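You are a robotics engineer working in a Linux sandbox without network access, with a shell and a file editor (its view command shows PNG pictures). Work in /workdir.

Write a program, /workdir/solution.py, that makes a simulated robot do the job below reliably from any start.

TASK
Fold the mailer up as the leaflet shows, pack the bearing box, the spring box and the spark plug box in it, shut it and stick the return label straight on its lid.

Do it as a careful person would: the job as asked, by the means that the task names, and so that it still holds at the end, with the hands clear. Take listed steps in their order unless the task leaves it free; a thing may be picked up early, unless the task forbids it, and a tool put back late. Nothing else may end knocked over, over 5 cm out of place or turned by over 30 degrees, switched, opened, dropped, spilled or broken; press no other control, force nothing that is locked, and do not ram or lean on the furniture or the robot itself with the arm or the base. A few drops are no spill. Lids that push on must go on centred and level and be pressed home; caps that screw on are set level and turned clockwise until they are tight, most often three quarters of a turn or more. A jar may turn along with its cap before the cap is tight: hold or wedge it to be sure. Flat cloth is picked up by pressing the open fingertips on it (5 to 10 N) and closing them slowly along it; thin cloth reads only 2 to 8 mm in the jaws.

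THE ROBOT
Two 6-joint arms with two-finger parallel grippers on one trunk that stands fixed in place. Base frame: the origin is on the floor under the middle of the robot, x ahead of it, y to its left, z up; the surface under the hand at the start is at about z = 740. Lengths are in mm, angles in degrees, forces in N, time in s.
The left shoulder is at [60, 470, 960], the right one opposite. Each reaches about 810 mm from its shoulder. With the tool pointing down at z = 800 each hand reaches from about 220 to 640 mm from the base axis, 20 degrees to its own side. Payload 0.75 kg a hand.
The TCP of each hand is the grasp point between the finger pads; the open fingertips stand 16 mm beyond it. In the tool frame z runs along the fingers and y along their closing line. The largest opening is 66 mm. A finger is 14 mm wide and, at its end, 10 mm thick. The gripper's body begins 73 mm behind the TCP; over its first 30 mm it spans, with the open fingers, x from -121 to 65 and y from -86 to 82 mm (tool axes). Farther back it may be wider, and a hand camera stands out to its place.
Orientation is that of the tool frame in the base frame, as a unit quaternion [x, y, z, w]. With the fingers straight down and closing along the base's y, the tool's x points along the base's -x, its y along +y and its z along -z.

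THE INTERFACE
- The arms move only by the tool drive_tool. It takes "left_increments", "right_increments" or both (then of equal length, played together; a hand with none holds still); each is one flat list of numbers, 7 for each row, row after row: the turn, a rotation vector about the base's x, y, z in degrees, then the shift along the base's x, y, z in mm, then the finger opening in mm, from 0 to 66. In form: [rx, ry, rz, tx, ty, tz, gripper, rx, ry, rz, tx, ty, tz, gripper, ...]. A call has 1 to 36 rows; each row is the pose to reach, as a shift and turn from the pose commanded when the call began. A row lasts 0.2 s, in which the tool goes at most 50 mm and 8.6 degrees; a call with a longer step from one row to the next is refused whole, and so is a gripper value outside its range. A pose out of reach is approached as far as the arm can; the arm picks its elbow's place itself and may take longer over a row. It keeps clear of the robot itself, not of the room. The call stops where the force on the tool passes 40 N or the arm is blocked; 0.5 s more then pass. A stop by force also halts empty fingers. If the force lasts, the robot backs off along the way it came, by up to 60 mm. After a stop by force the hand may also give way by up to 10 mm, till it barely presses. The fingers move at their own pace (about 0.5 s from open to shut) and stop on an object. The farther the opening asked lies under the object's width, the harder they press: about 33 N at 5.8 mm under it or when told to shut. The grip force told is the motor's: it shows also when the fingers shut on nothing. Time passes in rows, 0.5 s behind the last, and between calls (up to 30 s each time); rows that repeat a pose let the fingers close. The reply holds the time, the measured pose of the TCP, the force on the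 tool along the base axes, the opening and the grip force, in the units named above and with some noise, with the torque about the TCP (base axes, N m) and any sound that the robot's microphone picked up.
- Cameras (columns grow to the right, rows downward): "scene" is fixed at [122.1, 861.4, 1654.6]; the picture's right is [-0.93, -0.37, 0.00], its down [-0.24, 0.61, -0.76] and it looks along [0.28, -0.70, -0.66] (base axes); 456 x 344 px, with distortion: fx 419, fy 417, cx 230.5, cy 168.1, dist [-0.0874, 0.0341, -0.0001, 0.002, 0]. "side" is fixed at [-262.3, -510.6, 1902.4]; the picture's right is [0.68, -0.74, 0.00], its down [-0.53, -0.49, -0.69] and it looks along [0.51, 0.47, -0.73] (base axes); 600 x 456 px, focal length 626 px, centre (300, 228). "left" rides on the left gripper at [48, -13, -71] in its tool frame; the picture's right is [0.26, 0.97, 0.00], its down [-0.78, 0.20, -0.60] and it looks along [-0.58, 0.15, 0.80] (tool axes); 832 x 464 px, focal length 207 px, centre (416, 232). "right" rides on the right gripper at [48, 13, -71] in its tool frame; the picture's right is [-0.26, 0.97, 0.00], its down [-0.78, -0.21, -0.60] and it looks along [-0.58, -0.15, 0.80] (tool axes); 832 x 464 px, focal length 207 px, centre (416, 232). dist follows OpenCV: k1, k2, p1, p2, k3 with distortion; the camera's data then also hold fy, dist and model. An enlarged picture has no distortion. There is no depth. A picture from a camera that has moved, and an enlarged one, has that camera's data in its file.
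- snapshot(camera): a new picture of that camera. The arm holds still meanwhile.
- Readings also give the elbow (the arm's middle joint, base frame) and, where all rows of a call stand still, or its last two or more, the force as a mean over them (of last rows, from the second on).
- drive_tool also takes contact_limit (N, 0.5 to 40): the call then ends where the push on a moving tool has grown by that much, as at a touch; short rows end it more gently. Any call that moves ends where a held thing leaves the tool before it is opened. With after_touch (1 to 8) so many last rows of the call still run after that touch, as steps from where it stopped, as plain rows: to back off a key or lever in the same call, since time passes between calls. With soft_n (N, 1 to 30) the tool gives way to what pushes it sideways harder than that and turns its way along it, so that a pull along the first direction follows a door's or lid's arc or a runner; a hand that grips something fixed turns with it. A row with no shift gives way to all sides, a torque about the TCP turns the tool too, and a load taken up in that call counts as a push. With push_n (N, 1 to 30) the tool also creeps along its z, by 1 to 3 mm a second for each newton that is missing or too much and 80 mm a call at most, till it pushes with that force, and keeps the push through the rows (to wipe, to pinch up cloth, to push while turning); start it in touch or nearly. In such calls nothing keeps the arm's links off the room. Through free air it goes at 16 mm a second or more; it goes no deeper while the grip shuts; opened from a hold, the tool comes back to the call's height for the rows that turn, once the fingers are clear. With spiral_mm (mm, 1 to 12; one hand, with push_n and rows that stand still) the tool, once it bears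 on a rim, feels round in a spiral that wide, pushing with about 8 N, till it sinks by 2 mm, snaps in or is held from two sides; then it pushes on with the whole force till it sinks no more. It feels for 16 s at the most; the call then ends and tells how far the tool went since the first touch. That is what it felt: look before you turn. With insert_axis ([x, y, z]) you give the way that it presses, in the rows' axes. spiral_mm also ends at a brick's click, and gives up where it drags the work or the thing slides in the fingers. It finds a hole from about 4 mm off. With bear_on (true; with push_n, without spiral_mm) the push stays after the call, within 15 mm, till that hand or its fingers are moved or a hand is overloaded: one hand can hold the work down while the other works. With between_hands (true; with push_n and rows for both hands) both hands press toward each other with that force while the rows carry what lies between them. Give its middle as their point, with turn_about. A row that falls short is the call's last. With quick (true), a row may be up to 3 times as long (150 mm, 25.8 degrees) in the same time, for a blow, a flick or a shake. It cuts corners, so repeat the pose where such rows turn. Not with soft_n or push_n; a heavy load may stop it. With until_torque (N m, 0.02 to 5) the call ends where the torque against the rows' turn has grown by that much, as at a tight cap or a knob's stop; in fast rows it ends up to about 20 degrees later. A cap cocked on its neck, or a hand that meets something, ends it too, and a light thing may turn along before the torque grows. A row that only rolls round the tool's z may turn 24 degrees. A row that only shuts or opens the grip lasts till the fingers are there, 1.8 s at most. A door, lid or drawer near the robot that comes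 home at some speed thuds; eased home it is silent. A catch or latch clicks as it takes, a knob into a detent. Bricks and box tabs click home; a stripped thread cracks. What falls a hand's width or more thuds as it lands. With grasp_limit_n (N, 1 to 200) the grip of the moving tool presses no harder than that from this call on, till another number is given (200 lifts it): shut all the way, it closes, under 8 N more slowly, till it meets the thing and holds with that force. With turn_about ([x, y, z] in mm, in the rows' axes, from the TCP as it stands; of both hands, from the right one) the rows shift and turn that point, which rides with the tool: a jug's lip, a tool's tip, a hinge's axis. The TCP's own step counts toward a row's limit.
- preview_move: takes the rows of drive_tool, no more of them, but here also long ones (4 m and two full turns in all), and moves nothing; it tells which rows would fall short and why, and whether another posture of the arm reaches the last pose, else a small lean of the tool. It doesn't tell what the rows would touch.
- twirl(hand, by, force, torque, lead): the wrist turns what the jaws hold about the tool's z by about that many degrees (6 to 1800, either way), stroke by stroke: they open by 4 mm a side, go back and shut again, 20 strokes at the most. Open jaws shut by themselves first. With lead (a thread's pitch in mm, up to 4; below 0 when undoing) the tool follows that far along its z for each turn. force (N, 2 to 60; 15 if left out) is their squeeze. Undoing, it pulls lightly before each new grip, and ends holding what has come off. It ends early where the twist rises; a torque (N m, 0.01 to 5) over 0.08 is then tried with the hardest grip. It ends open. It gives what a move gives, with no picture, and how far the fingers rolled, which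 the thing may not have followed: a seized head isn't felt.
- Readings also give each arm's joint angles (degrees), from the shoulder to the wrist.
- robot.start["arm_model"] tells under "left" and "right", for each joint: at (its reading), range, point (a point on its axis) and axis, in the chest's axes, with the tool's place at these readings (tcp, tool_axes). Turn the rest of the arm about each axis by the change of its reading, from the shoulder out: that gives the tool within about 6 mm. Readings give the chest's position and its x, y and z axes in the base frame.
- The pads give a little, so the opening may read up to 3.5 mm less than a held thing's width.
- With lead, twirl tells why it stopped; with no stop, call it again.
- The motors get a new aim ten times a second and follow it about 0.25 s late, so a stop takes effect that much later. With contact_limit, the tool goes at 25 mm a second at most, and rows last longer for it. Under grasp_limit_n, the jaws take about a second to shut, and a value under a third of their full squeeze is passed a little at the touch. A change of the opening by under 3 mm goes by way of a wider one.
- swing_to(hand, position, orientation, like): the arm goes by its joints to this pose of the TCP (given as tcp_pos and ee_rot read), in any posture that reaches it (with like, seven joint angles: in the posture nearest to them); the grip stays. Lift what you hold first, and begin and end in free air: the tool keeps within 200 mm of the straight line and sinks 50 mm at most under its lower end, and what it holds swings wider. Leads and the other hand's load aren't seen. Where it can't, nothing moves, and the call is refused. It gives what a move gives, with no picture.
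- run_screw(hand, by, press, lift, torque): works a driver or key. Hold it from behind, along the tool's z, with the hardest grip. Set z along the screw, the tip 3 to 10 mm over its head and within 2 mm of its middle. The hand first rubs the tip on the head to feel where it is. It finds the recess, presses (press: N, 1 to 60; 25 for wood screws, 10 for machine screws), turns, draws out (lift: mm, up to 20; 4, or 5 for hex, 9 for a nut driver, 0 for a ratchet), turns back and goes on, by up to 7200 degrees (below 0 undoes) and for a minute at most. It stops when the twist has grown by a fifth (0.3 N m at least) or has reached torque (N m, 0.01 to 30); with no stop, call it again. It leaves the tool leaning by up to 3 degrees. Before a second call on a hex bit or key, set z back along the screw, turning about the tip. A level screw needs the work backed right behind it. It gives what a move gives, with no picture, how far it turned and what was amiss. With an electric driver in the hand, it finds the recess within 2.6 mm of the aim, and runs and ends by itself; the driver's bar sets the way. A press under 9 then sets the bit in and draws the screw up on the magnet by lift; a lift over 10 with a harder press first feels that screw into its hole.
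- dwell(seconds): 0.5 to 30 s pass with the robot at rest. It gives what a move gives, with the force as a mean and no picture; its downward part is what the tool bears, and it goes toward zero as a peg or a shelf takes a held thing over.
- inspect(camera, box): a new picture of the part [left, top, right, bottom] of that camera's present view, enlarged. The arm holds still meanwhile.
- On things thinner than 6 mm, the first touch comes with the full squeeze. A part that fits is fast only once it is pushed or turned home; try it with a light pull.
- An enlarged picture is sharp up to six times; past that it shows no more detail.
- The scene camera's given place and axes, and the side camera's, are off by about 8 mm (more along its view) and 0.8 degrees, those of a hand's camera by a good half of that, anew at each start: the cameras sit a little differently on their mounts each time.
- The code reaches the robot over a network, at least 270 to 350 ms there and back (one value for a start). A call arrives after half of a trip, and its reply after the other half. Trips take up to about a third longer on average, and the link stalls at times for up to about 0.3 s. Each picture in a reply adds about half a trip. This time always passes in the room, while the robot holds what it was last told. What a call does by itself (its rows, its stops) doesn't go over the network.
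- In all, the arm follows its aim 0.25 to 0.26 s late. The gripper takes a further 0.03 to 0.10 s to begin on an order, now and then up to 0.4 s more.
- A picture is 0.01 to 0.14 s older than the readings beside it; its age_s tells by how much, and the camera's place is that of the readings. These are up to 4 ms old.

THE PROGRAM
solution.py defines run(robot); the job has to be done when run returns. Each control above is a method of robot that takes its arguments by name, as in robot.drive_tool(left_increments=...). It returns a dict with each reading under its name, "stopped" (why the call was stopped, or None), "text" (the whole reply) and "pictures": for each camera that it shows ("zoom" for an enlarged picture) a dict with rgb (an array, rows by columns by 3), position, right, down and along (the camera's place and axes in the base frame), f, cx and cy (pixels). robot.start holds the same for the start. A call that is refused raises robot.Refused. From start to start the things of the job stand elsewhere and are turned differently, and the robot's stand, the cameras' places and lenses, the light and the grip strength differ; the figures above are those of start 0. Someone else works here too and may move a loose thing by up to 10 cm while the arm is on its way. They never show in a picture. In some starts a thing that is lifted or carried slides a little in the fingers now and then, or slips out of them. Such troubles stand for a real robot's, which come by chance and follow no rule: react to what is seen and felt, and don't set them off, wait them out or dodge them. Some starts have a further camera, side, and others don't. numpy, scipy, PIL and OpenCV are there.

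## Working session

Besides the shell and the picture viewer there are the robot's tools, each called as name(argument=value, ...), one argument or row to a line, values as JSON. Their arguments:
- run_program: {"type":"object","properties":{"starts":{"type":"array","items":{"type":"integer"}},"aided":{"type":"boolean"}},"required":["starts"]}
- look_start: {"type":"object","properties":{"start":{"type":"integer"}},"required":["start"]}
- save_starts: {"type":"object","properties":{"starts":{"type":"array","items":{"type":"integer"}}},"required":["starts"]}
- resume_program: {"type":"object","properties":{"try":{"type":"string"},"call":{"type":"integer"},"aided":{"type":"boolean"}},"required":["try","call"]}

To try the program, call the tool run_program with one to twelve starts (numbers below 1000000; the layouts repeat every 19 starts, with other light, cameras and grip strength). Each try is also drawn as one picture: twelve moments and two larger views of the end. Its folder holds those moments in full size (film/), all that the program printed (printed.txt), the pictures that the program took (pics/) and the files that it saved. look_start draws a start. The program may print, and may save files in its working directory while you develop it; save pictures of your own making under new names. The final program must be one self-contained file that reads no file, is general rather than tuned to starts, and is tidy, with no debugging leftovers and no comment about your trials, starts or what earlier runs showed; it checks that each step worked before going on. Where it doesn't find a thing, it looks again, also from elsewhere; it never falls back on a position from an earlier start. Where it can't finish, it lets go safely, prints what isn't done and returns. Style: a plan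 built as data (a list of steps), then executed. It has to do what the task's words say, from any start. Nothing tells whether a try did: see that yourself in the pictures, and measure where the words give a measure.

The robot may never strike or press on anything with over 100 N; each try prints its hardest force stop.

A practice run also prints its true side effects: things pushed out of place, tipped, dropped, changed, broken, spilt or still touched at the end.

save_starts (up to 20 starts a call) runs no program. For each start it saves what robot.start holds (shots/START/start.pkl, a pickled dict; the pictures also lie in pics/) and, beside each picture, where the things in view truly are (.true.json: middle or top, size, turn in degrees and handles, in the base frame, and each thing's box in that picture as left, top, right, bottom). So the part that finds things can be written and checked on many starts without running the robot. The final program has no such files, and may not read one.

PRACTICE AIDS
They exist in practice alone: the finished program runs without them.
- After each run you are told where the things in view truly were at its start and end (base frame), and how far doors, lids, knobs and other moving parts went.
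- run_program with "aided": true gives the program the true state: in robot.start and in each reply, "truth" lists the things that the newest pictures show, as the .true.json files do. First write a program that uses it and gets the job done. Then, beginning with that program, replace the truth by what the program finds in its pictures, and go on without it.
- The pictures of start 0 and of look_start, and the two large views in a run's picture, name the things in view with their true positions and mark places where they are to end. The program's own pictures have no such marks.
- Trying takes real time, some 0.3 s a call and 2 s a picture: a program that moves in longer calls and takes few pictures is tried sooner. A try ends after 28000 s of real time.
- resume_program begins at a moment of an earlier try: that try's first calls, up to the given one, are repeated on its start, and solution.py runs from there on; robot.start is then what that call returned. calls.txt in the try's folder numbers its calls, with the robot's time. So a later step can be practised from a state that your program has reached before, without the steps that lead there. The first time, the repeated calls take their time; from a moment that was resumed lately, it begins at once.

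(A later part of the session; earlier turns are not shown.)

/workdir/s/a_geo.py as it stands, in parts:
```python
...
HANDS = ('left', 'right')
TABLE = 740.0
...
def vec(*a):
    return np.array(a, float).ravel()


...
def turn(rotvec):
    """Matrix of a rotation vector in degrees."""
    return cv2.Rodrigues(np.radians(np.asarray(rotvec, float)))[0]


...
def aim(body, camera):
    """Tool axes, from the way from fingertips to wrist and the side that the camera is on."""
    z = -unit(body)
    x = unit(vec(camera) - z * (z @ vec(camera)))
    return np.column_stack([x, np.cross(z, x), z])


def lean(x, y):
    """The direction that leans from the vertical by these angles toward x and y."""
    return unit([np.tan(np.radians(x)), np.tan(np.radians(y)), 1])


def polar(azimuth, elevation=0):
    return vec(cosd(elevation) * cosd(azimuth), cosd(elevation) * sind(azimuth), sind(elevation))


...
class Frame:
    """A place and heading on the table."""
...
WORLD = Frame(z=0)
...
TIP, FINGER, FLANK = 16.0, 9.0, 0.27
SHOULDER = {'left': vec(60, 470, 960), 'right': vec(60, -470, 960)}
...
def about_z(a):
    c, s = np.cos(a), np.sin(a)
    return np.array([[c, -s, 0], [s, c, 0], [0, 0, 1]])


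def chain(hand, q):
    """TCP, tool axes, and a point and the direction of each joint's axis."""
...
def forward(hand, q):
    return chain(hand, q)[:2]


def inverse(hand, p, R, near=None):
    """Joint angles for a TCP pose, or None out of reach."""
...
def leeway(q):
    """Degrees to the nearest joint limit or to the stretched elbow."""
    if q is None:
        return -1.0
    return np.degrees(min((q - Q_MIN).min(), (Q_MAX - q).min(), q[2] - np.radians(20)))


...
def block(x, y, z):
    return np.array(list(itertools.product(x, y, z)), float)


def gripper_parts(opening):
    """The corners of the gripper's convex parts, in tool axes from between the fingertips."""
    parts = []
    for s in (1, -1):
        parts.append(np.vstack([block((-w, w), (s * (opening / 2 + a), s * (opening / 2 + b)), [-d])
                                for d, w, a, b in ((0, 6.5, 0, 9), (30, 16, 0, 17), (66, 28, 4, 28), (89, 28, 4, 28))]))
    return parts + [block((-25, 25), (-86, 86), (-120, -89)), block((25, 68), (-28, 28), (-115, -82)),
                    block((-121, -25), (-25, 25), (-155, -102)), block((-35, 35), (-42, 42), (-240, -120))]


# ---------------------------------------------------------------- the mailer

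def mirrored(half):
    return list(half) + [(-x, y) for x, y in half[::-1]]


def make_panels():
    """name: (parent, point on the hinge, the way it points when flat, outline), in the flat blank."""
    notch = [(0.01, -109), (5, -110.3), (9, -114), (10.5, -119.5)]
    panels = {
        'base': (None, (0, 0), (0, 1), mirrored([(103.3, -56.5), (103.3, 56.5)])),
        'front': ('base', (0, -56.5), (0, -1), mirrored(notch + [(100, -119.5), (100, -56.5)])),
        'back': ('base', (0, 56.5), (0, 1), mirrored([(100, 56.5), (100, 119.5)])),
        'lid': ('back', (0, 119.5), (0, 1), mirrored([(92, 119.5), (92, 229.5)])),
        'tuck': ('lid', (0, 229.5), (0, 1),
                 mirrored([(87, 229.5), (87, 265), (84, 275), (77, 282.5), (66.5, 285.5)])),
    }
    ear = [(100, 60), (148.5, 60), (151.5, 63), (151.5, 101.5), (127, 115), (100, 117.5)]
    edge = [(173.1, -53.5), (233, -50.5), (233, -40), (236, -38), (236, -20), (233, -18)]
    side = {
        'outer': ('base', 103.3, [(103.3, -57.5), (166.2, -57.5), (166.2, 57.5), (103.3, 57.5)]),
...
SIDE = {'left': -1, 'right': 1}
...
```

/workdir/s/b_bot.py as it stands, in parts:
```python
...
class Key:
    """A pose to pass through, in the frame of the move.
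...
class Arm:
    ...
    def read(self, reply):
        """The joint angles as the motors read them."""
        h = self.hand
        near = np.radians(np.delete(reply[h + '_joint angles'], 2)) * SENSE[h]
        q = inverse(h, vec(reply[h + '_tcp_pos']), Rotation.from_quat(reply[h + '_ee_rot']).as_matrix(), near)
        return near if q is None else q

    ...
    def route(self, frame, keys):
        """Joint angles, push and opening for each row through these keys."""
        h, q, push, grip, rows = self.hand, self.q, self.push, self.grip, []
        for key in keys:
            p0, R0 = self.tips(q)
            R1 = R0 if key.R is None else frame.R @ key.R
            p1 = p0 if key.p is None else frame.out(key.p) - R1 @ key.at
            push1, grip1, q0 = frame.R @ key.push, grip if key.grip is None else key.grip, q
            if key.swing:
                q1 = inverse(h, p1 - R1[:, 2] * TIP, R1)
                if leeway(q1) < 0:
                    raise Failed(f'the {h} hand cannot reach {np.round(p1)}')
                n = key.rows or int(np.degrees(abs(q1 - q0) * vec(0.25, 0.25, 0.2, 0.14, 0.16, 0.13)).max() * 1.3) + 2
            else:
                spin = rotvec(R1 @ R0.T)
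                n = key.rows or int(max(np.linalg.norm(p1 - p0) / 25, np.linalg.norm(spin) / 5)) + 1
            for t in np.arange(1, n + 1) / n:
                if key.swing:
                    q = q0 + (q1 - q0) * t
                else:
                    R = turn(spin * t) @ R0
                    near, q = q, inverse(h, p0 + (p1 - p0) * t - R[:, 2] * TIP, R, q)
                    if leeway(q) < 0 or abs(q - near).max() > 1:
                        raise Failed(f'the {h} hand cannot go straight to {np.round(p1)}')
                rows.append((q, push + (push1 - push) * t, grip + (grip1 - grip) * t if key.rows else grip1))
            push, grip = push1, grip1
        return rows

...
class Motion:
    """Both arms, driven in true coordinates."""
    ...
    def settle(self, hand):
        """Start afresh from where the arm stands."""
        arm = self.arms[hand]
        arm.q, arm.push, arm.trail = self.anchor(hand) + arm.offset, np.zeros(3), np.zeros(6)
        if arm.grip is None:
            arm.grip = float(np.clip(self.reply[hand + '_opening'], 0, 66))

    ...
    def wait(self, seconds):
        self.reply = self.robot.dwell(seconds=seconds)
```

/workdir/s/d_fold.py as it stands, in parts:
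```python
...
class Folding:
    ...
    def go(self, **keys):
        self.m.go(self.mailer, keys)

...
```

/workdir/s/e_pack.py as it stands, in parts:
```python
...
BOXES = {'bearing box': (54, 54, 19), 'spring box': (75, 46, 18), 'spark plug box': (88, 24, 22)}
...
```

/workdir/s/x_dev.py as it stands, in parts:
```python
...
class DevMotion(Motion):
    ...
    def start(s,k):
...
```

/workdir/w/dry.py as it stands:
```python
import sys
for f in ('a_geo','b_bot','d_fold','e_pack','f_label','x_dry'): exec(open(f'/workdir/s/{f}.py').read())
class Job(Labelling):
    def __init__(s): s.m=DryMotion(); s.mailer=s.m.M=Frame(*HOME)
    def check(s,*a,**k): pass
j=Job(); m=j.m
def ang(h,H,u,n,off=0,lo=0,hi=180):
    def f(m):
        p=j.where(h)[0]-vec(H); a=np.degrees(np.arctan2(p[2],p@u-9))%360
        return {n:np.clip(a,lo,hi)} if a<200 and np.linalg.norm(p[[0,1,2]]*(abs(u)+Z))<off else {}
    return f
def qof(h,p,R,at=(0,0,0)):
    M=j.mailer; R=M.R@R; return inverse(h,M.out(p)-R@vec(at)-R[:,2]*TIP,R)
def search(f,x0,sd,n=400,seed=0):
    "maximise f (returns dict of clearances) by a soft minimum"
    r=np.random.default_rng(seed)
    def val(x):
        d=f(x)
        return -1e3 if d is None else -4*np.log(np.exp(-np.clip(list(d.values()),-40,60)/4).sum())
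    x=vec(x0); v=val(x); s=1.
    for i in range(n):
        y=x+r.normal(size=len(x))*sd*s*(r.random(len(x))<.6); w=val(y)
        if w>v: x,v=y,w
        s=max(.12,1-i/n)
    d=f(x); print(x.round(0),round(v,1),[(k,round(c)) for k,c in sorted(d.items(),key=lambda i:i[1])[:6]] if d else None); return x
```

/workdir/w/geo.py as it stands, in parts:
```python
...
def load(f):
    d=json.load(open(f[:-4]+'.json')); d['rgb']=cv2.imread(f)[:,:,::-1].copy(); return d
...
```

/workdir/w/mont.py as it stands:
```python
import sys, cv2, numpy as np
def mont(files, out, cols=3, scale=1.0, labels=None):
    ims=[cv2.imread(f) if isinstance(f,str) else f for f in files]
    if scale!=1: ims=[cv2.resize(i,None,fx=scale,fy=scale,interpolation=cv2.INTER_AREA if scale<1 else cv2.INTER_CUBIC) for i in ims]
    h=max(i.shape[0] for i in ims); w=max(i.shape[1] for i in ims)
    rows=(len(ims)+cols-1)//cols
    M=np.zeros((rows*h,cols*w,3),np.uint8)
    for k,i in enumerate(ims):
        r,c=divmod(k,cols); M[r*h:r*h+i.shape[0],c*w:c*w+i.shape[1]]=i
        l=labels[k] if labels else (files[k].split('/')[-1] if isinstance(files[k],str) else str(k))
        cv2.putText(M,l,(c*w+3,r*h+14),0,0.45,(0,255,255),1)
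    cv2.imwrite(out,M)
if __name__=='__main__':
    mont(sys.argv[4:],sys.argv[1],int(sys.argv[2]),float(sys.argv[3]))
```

View /workdir/w/a.png

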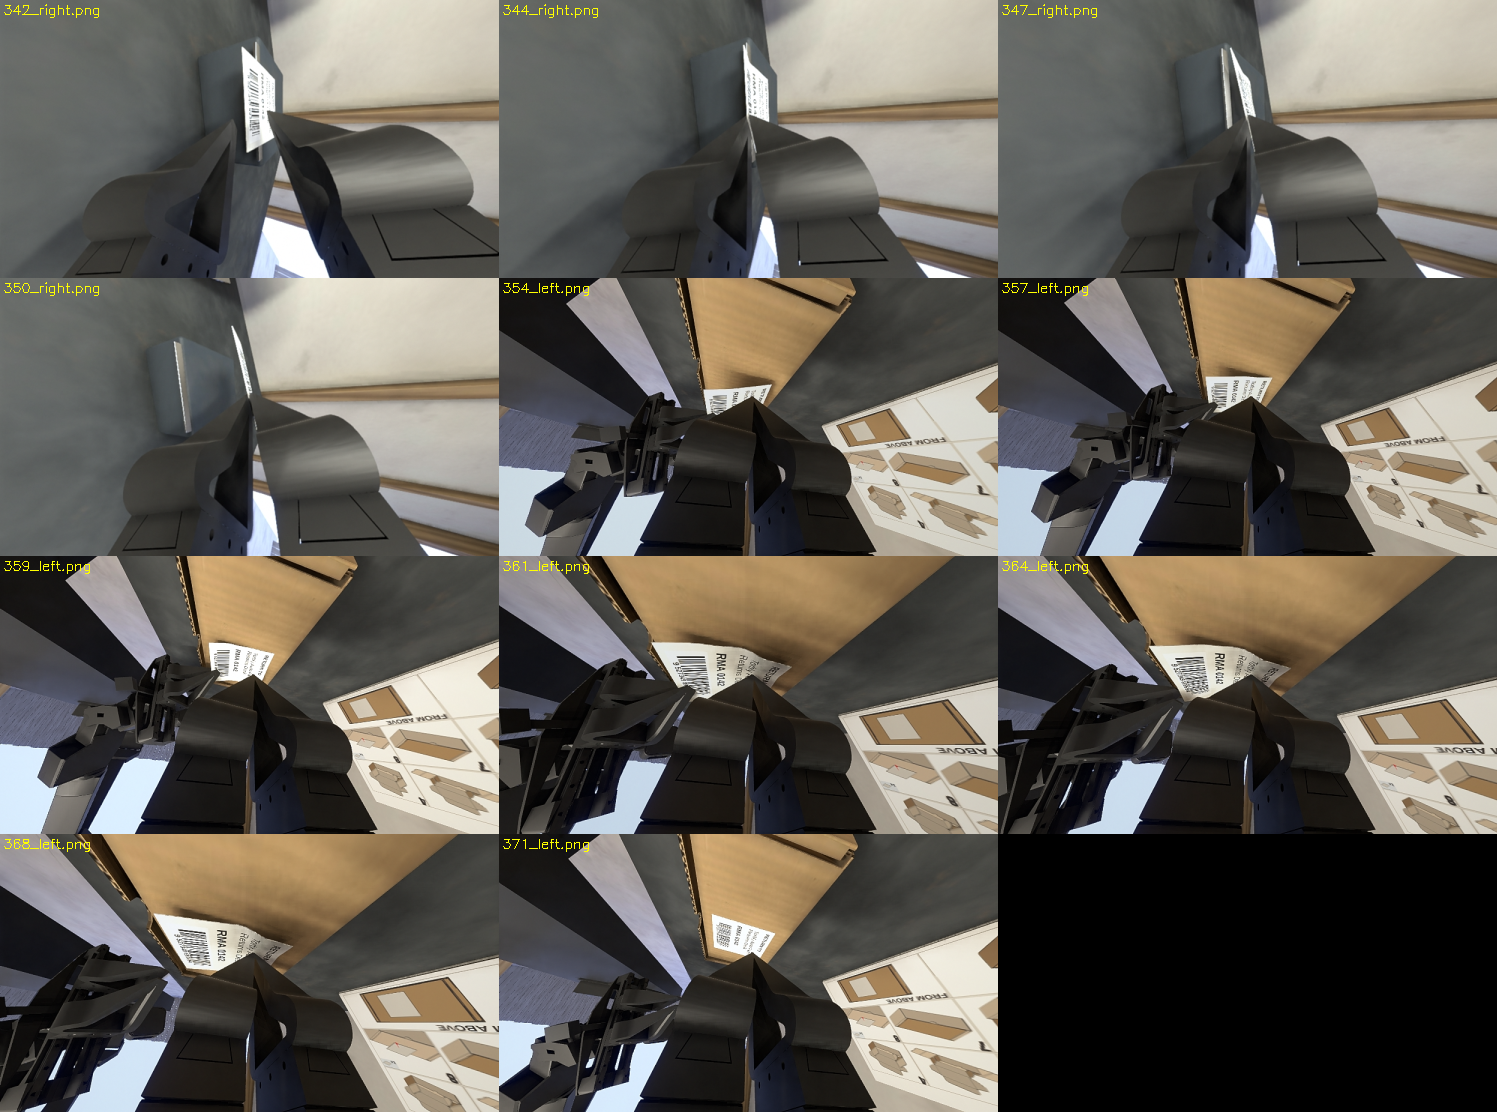

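```bash
cd /workdir
python3 w/mont.py w/a.png 4 1 $(for k in 0 1 2 3 4 5 6 7 8 9 10 11; do echo shots/$k/pics/000_scene.png; done);python3 w/mont.py w/b.png 4 1 $(for k in 12 13 14 15 16 17 18; do echo shots/$k/pics/000_scene.png; done); for k in $(seq 0 18); do [ -f shots/$k/pics/000_side.png ] && echo -n "$k "; done; echo; ls -d --full-time -l runs/04[6-9]* runs/05* runs/06* | awk '{print $7,$9}'
```

```text
0 1 2 3 4 5 6 7 8 9 10 11 12 13 14 15 16 17 18 
13:22:44.245132273 runs/046_start0
13:37:25.569132273 runs/047_start0
13:47:29.129132273 runs/048_start0
13:55:47.905132273 runs/049_start0
14:02:56.449132273 runs/050_start0
14:05:20.477132273 runs/051_start0
14:08:36.453132273 runs/052_start0
14:21:42.825132273 runs/053_start0
14:40:45.489132273 runs/054_start0
14:53:00.101132273 runs/055_start0
14:58:00.413132273 runs/056_start0
15:04:41.873132273 runs/057_start0
15:11:16.113132273 runs/058_start0
15:18:59.841132273 runs/059_start0
15:24:01.497132273 runs/060_start0
15:28:10.965132273 runs/061_start0
```

View /workdir/w/a.png

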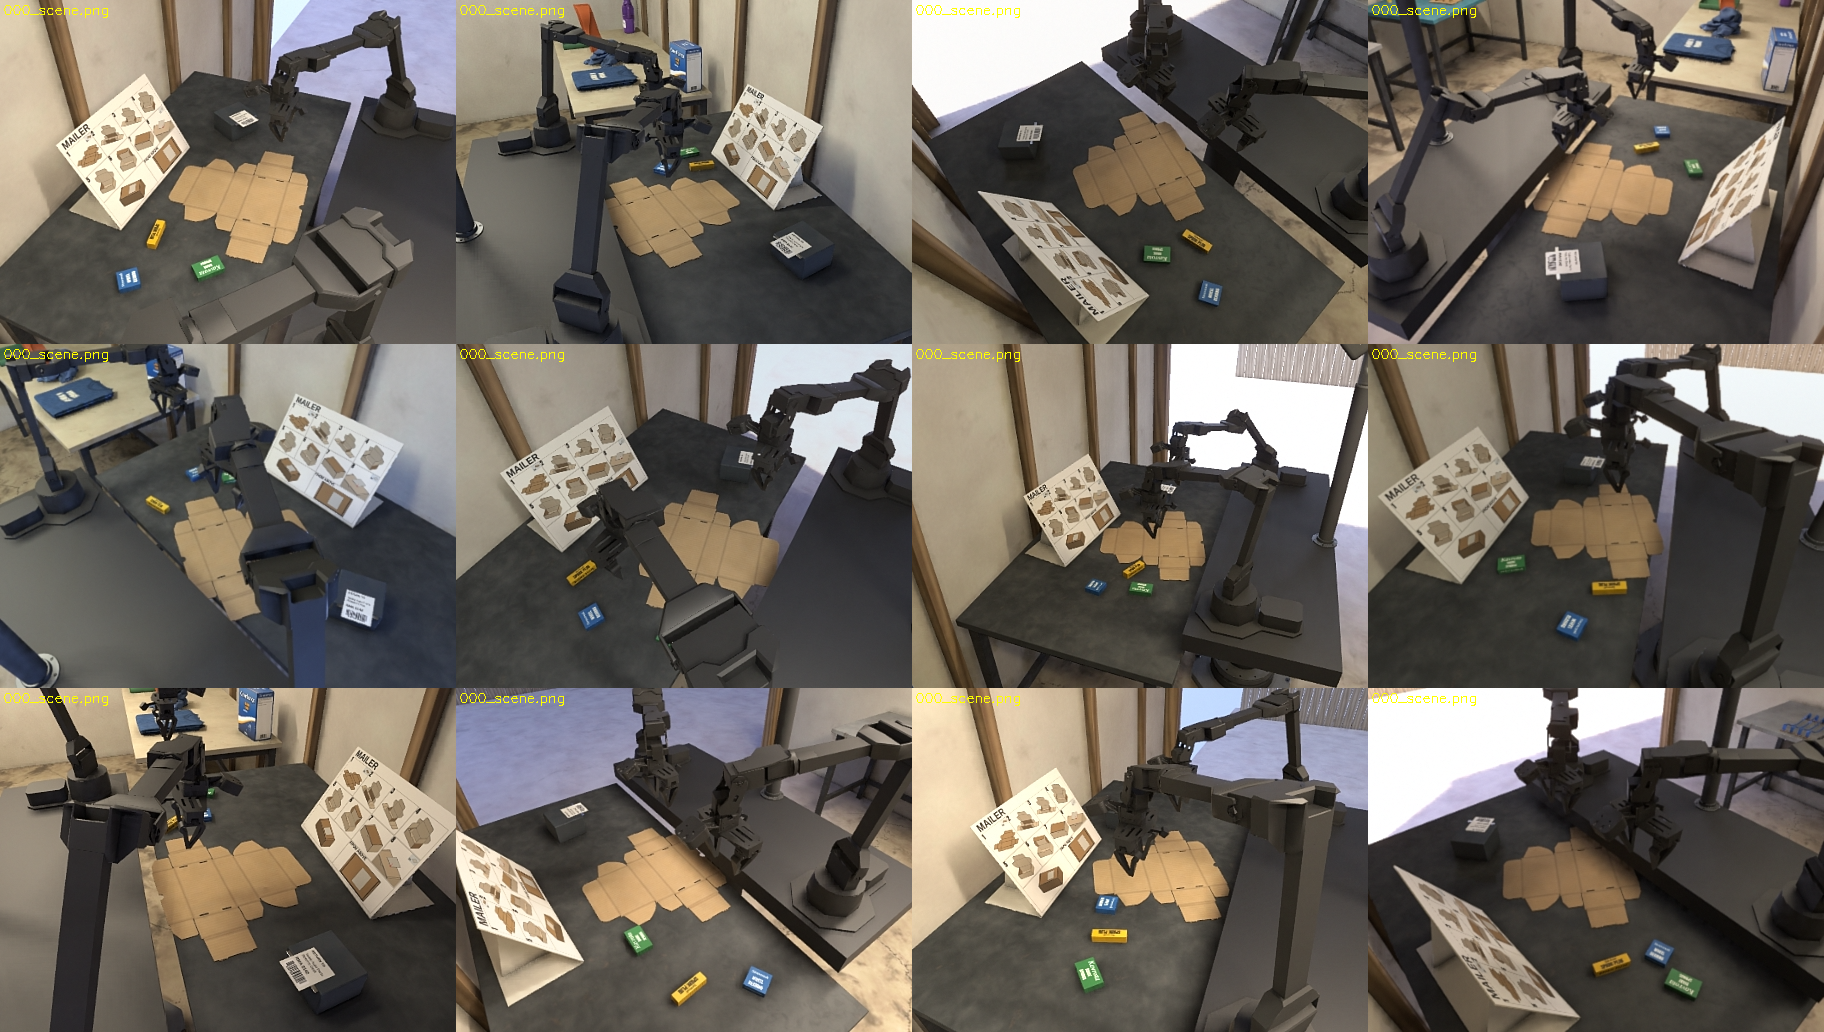

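View /workdir/w/b.png

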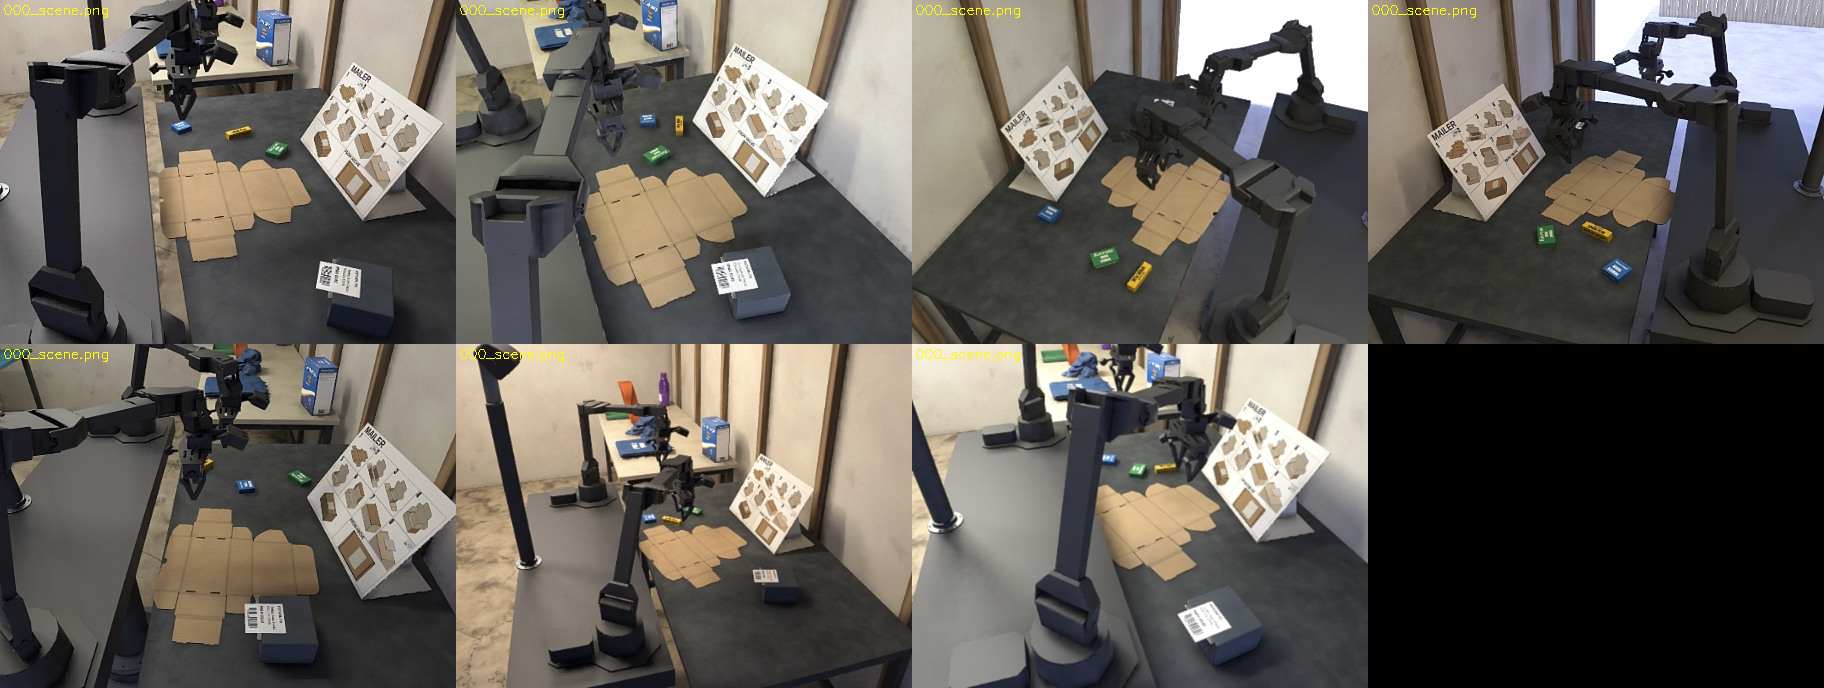

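```bash
cd /workdir; python3 - <<'E'
import json,pickle,numpy as np
np.set_printoptions(precision=0,suppress=True,linewidth=200)
for k in range(19):
    s=pickle.load(open(f'shots/{k}/start.pkl','rb'))
    T={}
    for cam in ('scene','side','left','right'):
        t=json.load(open(f'shots/{k}/pics/000_{cam}.true.json')); T.update({x['name']:x for x in (t if isinstance(t,list) else t['things'])})
    f=lambda n: (*[int(v) for v in T[n]['centre'][:2]],int(T[n]['yaw'])) if n in T else None
    print(k,np.array(s['left_tcp_pos']),np.array(s['right_tcp_pos']),[c[0:2] for c,p in s['pictures'].items() if 'dist' in p],'M',f('mailer'),'L',f('mailer leaflet'),'B',f('bearing box'),f('spring box'),f('spark plug box'))
print(T.get('mailer leaflet')); print({k:(v if k!='rgb' else v.shape) for k,v in s['pictures']['left'].items()}); print(s.keys())
E
```

```text
0 [ 285.  757. 1056.] [347. -72. 979.] ['sc'] M (374, -22, -84) L None B (595, 392, -48) (424, 280, 48) (605, 232, 101)
1 [384. 229. 976.] [345. -76. 975.] ['sc'] M (310, 23, -80) L None B (428, 274, -46) (553, 358, 2) (565, 244, 173)
2 [ 318.  156. 1033.] [ 333. -119. 1007.] ['sc'] M (342, -66, -107) L None B (541, 364, -149) (575, 189, -44) (460, 235, 104)
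3 [381. 323. 972.] [290.   4. 949.] ['sc'] M (281, 66, -81) L None B (438, 456, -156) (596, 275, 117) (418, 329, -141)
4 [ 427.  368. 1035.] [ 286.  -53. 1076.] ['sc'] M (346, 52, -113) L None B (511, 381, 169) (602, 274, -28) (310, 335, -79)
5 [440. 278. 999.] [ 284.  -61. 1055.] ['sc'] M (465, 20, 106) L None B (551, 372, -24) (332, 302, 6) (670, 286, -102)
6 [334. 349. 993.] [354. -15. 996.] ['sc'] M (350, 54, -74) L None B (527, 413, 84) (377, 371, 9) (436, 281, -114)
7 [ 320.  152. 1043.] [ 345.  -78. 1024.] ['sc'] M (341, -58, -72) L None B (378, 350, 80) (603, 205, -155) (318, 221, 16)
8 [ 308.  343. 1052.] [289.  10. 948.] ['sc'] M (330, 39, -86) L None B (405, 373, -7) (446, 529, 155) (294, 346, 39)
9 [ 331.  342. 1013.] [289.   5. 988.] ['sc'] M (279, 47, -91) L None B (337, 500, 116) (511, 237, -91) (479, 423, 7)
10 [387. 217. 972.] [ 389. -152.  950.] ['sc'] M (357, -96, -59) L None B (501, 156, 104) (437, 379, 136) (444, 259, 20)
11 [ 359.  215. 1040.] [ 337. -105. 1006.] ['sc'] M (246, -76, -119) L None B (331, 279, 108) (352, 372, -70) (444, 228, 161)
12 [ 374.  259. 1028.] [ 280.  -74. 1048.] ['sc'] M (317, 3, -93) L None B (303, 391, -157) (586, 172, 45) (491, 305, 15)
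13 [ 347.  338. 1027.] [ 290.  -15. 1043.] ['sc'] M (329, 16, -89) L None B (503, 439, 165) (468, 249, -161) (594, 366, -113)
14 [ 390.  266. 1040.] [ 348.  -64. 1005.] ['sc'] M (368, 41, -100) L None B (742, 273, -8) (505, 355, -138) (387, 374, 79)
15 [ 422.  302. 1043.] [ 287.  -43. 1053.] ['sc'] M (443, -13, 72) L None B (290, 376, 149) (511, 294, -65) (377, 242, 160)
16 [396. 134. 974.] [ 330. -127.  988.] ['sc'] M (350, -137, -94) L None B (463, 213, 100) (658, 266, 122) (309, 340, -133)
17 [ 339.  246. 1070.] [350. -48. 974.] ['sc'] M (353, 51, -76) L None B (294, 352, 91) (506, 366, 135) (387, 300, -41)
18 [ 316.  162. 1080.] [ 392. -147.  974.] ['sc'] M (283, -32, -73) L None B (305, 370, -114) (391, 259, -121) (497, 241, 178)
None
{'position': array([ 268.,  149., 1150.]), 'right': array([-0.,  1.,  0.]), 'down': array([1., 0., 1.]), 'along': array([ 1.,  0., -1.]), 'f': 206.8, 'cx': 416.0, 'cy': 232.0, 'age_s': 0.105, 'rgb': (464, 832, 3)}
dict_keys(['stopped', 'text', 'time', 'left_tcp_pos', 'left_ee_rot', 'left_force', 'left_wrist_torque', 'left_opening', 'left_finger_force', 'left_joint angles', 'left_elbow', 'right_tcp_pos', 'right_ee_rot', 'right_force', 'right_wrist_torque', 'right_opening', 'right_finger_force', 'right_joint angles', 'right_elbow', 'chest position', 'chest axes', 'pictures', 'arm_model'])
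```

```bash
cd /workdir; mkdir -p old; cp -r s old/s_061; python3 - <<'E'
s=open('/workdir/s/b_bot.py').read()
s=s.replace("""                    q = q0 + (q1 - q0) * t
                else:""","""                    q = raised(h, q0 + (q1 - q0) * t, lowest(h, q0)[2] * (1 - t) + lowest(h, q1)[2] * t)
                else:""")
open('/workdir/s/b_bot.py','w').write(s)
s=open('/workdir/s/a_geo.py').read()
s=s.replace("""block((-35, 35), (-42, 42), (-240, -120))]
""","""block((-35, 35), (-42, 42), (-240, -120))]


GRIPPER = np.vstack(gripper_parts(30))


def gripper_at(hand, q):
    p, R = forward(hand, q)
    return p + (GRIPPER + Z * TIP) @ R.T


def lowest(hand, q):
    corners = gripper_at(hand, q)
    return corners[corners[:, 2].argmin()]


def raised(hand, q, floor):
    \"\"\"These joint angles, with the shoulder lifted till the gripper is no lower than the floor.\"\"\"
    for _ in range(3):
        p = lowest(hand, q)
        q = q - np.eye(6)[1] * max(floor - p[2], 0) / max((p - SHOULDER[hand]) @ about_z(q[0])[:, 0], 250)
    return q
""")
open('/workdir/s/a_geo.py','w').write(s)
E
cat > w/t4.py <<'E'
exec(open('/workdir/w/dry.py').read())
def gaze(h,eye,target,side):
    R=aim(vec(eye)-target,side)@turn(Y*14)
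    return vec(eye)-R@vec(48,SIDE[h]*13,-87),R
def J(h,q,pt):
    p,R,pts,ax=chain(h,q); return np.cross(ax,pt-pts).T,ax.T
# information of a view about (offsets6, mount6, blank3)
def info(h,q,B):
    p,R=forward(h,q); c=p+R@vec(48,SIDE[h]*13,-71); Jp,Jw=J(h,q,c)
    A=np.zeros((6,15)); A[:3,:6]=Jp/57.3; A[3:,:6]=Jw; A[:3,6:9]=R; A[3:,9:12]=R
    A[:2,12:14]=-np.eye(2); A[:3,14]=-np.cross(Z,c-B)/57.3; A[5,14]=-1
    W=np.diag([1/.8]*3+[1/.2]*3); return (W@A).T@(W@A)
def cov(views,B):
    I=np.zeros((27,27)); pr=[1.5]*6+[3]*3+[.4]*3; I+=np.diag(1/np.array(pr*2+[100,100,10])**2)
    for h,q in views:
        ix=np.r_[np.arange(12)+12*(h=='right'),24,25,26]; I[np.ix_(ix,ix)]+=info(h,q,B)
    return np.linalg.inv(I)
rng=np.random.default_rng(0)
WORK=[]
while len(WORK)<60:
    pt=vec(rng.uniform(290,480),rng.uniform(-60,280),rng.uniform(745,900)); R=aim(polar(rng.uniform(0,200),rng.uniform(40,90)),polar(rng.uniform(0,360)))
    q=inverse('left',pt-R[:,2]*TIP,R)
    if leeway(q)>8: WORK.append((q,pt))
def err(views,B):
    C=cov(views,B); e=[]
    for q,pt in WORK:
        A=np.zeros((3,27)); A[:,:6]=J('left',q,pt)[0]/57.3; A[:2,24:26]=-np.eye(2); A[:,26]=-np.cross(Z,pt-B)/57.3
        e.append(np.trace(A@C@A.T))
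    return np.sqrt(np.mean(e)),np.sqrt(np.diag(C))
def views(E,B):
    out=[]
    for x,y,z,az in E:
        for h,s in SIDE.items():
            p,R=gaze(h,(x,-s*y,TABLE+z),B,polar(-s*az)); q=inverse(h,p-R[:,2]*TIP,R)
            if leeway(q)<5: return None
            G=gripper_at(h,q)
            if G[:,2].min()<TABLE+125 or G[:,0].max()>680 or G[:,0].min()<100: return None
            out.append((h,q))
    return out
BS=[vec(380,0,741),vec(310,-100,741),vec(420,80,741)]
def f(E):
    e=[]
    for B in BS:
        v=views(E,B)
        if v is None: return 99
        e.append(err(v,B)[0])
    return np.mean(e)
def rnd(): 
    while True:
        e=(rng.uniform(230,520),rng.uniform(20,300),rng.uniform(225,350),rng.uniform(-180,180))
        if all(views([e],B) for B in BS): return e
for n in (4,6):
    E=[(340,260,360,-90)]+[rnd() for _ in range(n-1)]; b=f(E)
    for i in range(500):
        F=list(E); F[rng.integers(1,n)]=rnd(); v=f(F)
        if v<b: E,b=F,v
    print(n,b); print(np.round(E)); print(err(views(E,BS[0]),BS[0])[1]); print(np.degrees([q for h,q in views(E,BS[0])[::2]]))
E
python3 w/t4.py
```

```text
4 1.1783873741729942
[[340. 260. 360. -90.]
 [512. 251. 251.  52.]
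 [288. 137. 318.  -1.]
 [278.  49. 286. 136.]]
[0.1 0.2 0.2 0.1 0.2 0.4 0.5 0.5 0.8 0.1 0.1 0.4 0.1 0.2 0.2 0.1 0.2 0.4 0.5 0.5 0.8 0.1 0.1 0.4 0.7 0.9 0.1]
[[-17.1 -11.3 125.1 -56.5  58.2 -76. ]
 [-22.1  30.5  71.7 -35.8  79.7 116.4]
 [-68.2  -0.9 113.5  30.3  39.1  87.7]
 [-61.9  31.6  63.    9.   81.5 -18.2]]
6 0.8511073112700412
[[340. 260. 360. -90.]
 [511. 300. 240. -14.]
 [248.  77. 304. -66.]
 [239.  29. 280. 136.]
 [246.  23. 285. -85.]
 [419. 294. 279. 165.]]
[0.1 0.1 0.1 0.1 0.1 0.4 0.4 0.5 0.6 0.1 0.1 0.4 0.1 0.1 0.1 0.1 0.1 0.4 0.4 0.5 0.6 0.1 0.1 0.4 0.5 0.7 0.1]
[[ -17.1  -11.3  125.1  -56.5   58.2  -76. ]
 [  -9.2   20.7  100.5  -59.    70.  -150.5]
 [ -70.     0.1  118.8   33.    29.6  157.3]
 [ -69.    32.8   62.4   17.8   83.6  -25.6]
 [ -71.4   10.5  105.3 -152.2  -40.8    0.3]
 [ -12.6   25.2   87.2  -45.6   84.6   17.8]]
```

```bash
cd /workdir; cat > w/exp.py <<'E'
import pickle
def gaze(h,eye,target,side):
    R=aim(vec(eye)-target,side)@turn(Y*14)
    return Key(vec(eye)-R@vec(48,SIDE[h]*13,-87),R,66,swing=True)
FAR=[(340,260,360,-90),(500,300,260,-40),(420,290,280,165),(510,250,260,70)]
NEAR=[(290,135,320,0),(250,75,305,-50),(245,30,285,136),(250,30,290,-95)]
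def eyes(h,e,B): return [gaze(h,(e[0],-SIDE[h]*e[1],TABLE+e[2]),B,polar(-SIDE[h]*e[3]))]
def tour(B):
    yield {'left':eyes('left',(400,330,420,180),vec(480,250,740)),'right':eyes('right',(400,330,420,180),vec(480,-250,740))}
    for l,r in list(zip(FAR,NEAR))+list(zip(NEAR[::-1],FAR[::-1])): yield {'left':eyes('left',l,B),'right':eyes('right',r,B)}
    yield {h:eyes(h,FAR[0],B) for h in HANDS}
def run(robot):
    m=Motion(robot); T={t['name']:t for t in robot.start['truth']}
    for h in HANDS: m.settle(h)
    log=[]
    def snap(h,tag):
        r=robot.snapshot(camera=h); T.update({t['name']:t for t in r['truth']})
        log.append(dict(tag=tag,hand=h,pic=r['pictures'][h],reply={k:v for k,v in m.reply.items() if k not in('pictures','arm_model')},truth=dict(T)))
        pickle.dump(log,open('views.pkl','wb'))
    B=Frame(*T['mailer']['centre'][:2],T['mailer']['yaw']).out((0,40,0))
    for i,k in enumerate(tour(B)):
        try: m.go(WORLD,k)
        except Failed as e: print(i,'FAILED',e); continue
        m.wait(.5)
        for h in HANDS: snap(h,i)
    for n in BOXES:
        t=T[n]; places=[Frame(*t['centre'][:2],t['yaw']+a) for a in (0,180)]
        R=aim(lean(-16,0),X); p=Z*110
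        F=max(places,key=lambda f:leeway(inverse('left',f.out(p+Z*TIP),f.R@R)))
        try: m.go(F,{'left':[Key(p,R,66,swing=True)]}); m.wait(.5); snap('left',n)
        except Failed as e: print(n,e)
    t=T['return label']; F=Frame(*t['centre'][:2],t['yaw'],815)
    try: m.go(F,{'right':[gaze('right',(0,-30,170),vec(0,0,0),-Y)]}); m.wait(.5); snap('right','label')
    except Failed as e: print('label',e)
    print({n:(t['centre'],t['yaw']) for n,t in T.items() if 'leaf' in n})
E
cat > w/t4.py <<'E'
exec(open('/workdir/w/dry.py').read()); exec(open('/workdir/w/exp.py').read())
for k in (0,3,10,16,5):
    s=pickle.load(open(f'/workdir/shots/{k}/start.pkl','rb'))
    for h in HANDS: m.arms[h].q=m.arms[h].read(s)
    m.limit=40; m.M=Frame(350,0,-90); print('start',k)
    for keys in tour({0:vec(400,0,740),3:vec(320,70,740),10:vec(390,-80,740),16:vec(390,-140,740),5:vec(430,10,740)}[k]):
        try: m.go(WORLD,keys)
        except Failed as e: print(e)
E
python3 w/t4.py | grep -v 'n[0-9]* $'
```

```text
start 0
#0 n23 l.joint/limit=29@22 r.joint/limit=29@13
#1 n19 l.joint/limit=31@0 r.joint/limit=32@0
#3 n27 r.joint/limit=37@26
#4 n25 r.joint/limit=9@24 l.joint/limit=34@13
#5 n45 l.joint/limit=9@44 r.joint/limit=15@0
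#6 n25 l.joint/limit=15@0 r.joint/limit=35@0
#7 n27 l.joint/limit=39@0
start 3
#10 n18 r.joint/limit=29@17 l.joint/limit=29@9
#11 n22 l.joint/limit=31@0 r.joint/limit=32@0
#12 n12 r.joint/limit=36@6 l.joint/limit=36@11
#13 n28 l.joint/limit=31@26
#14 n21 l.joint/limit=14@11 r.joint/limit=38@20
#15 n40 l.joint/limit=15@0 r.joint/limit=28@38 l.rail/Rrail=30@19
#16 n24 l.joint/limit=21@23 r.joint/limit=29@0
#17 n30 l.joint/limit=23@0 r.joint/limit=35@0
#18 n11 l.joint/limit=32@0
start 10
#20 n11 l.joint/limit=29@8 r.joint/limit=29@10
#21 n20 r.joint/limit=31@0 l.joint/limit=31@0
#22 n12 r.joint/limit=36@9
#23 n29 r.joint/limit=24@28
#24 n26 r.joint/limit=9@25 l.joint/limit=37@13
#25 n44 r.joint/limit=14@0 l.joint/limit=20@43
#26 n23 l.joint/limit=25@0 r.joint/limit=30@0
#27 n26 r.joint/limit=40@25
start 16
#30 n14 l.joint/limit=29@10 r.joint/limit=29@13
#31 n20 r.joint/limit=30@0 l.joint/limit=31@0
#32 n13 r.joint/limit=32@9
#33 n29 r.joint/limit=12@28
#34 n26 r.joint/limit=8@25 l.joint/limit=39@14
#35 n43 r.joint/limit=14@0 l.joint/limit=39@0
#36 n20 r.joint/limit=24@0
#37 n26 r.joint/limit=36@25
#38 n12 r.joint/limit=40@0
start 5
#40 n17 r.joint/limit=27@0 l.joint/limit=29@4
#41 n19 l.joint/limit=32@0 r.joint/limit=32@0
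#43 n26 r.joint/limit=39@25
#44 n33 r.joint/limit=28@32 l.joint/limit=37@13
#45 n27 l.fing/Rrail=-15@14 l.rail/Rfing=-15@13 l.fing/Rfing=-12@9 l.rail/Rrail=-4@12 l.cube/Rfing=-3@13 l.fing/Rd405=1@13 l.fing/Rcube=1@11
#46 n33 l.joint/limit=33@0 r.joint/limit=39@0
#47 n27 l.joint/limit=38@0
```

```bash
cd /workdir; python3 - <<'E'
s=open('w/exp.py').read()
s=s.replace("NEAR=[(290,135,320,0),(250,75,305,-50),(245,30,285,136),(250,30,290,-95)]","NEAR=[(265,30,290,-95),(250,30,285,136),(290,135,320,20),(260,75,305,-40)]")
s=s.replace("    for l,r in list(zip(FAR,NEAR))+list(zip(NEAR[::-1],FAR[::-1])):","    for l,r in list(zip(FAR,NEAR))+list(zip(NEAR[::-1],FAR[::-1])):")
s=s.replace("B=Frame(*T['mailer']['centre'][:2],T['mailer']['yaw']).out((0,40,0))","B=vec(375,0,740)")
s=s.replace("FAR=[(340,260,360,-90),(500,300,260,-40),(420,290,280,165),(510,250,260,70)]","FAR=[(340,260,360,-90),(500,300,260,-40),(420,290,280,165),(510,270,260,70)]")
open('w/exp.py','w').write(s)
E
cat > w/t4.py <<'E'
exec(open('/workdir/w/dry.py').read()); exec(open('/workdir/w/exp.py').read())
for k in (3,):
    s=pickle.load(open(f'/workdir/shots/{k}/start.pkl','rb'))
    for h in HANDS: m.arms[h].q=m.arms[h].read(s)
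    m.limit=60; m.M=Frame(350,0,-90); print('start',k)
    for keys in tour(vec(375,0,740)):
        try: m.go(WORLD,keys); print(np.degrees([m.arms[h].q for h in HANDS]).ravel().round())
        except Failed as e: print(e)
E
python3 w/t4.py | grep -v 'n[0-9]* $'
```

```text
start 3
#0 n18 l.joint/limit=29@9 r.joint/limit=29@17
[-15.  10.  73. -11.  97. -16.  15.  10.  73.  11.  97.  16.]
#1 n25 r.joint/limit=20@24 l.joint/limit=31@0
[-17. -11. 125. -56.  59. -77.  65.  10. 103. -13.  41. 155.]
#2 n24 r.joint/limit=26@0 l.joint/limit=42@10
[  -8.   18.  103.  -60.   71. -133.   67.   34.   60.  -15.   85.   23.]
#3 n27 r.joint/limit=38@0 l.joint/limit=40@26
[-13.  26.  86. -45.  86.  17.  68.   3. 106. -25.  48. -74.]
#4 n14 l.joint/limit=34@13 r.joint/limit=53@8
[ -20.   36.   61.  -35.   90.   90.   73.    4.  113.  -39.   37. -122.]
#5 n19 r.joint/limit=34@18 l.joint/limit=36@0
[-73.   4. 113.  39.  37. 122.  20.  36.  61.  35.  90. -90.]
#6 n14 r.joint/limit=35@0 l.joint/limit=59@0
[-68.   3. 106.  25.  48.  74.  13.  26.  86.  45.  86. -17.]
#7 n27 l.joint/limit=36@17 r.joint/limit=41@0
[-67.  34.  60.  15.  85. -23.   8.  18. 103.  60.  71. 133.]
#8 n24 l.joint/limit=20@23 r.joint/limit=47@0
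[ -65.   10.  103.   13.   41. -155.   17.  -11.  125.   56.   59.   77.]
#9 n17 l.joint/limit=25@0 r.joint/limit=53@0
[-17. -11. 125. -56.  59. -77.  17. -11. 125.  56.  59.  77.]
```

```bash
cd /workdir; (cat s/a_geo.py s/b_bot.py; echo "BOXES=['bearing box','spring box','spark plug box']"; cat w/exp.py) > solution.py
```

```text
(no output)
```

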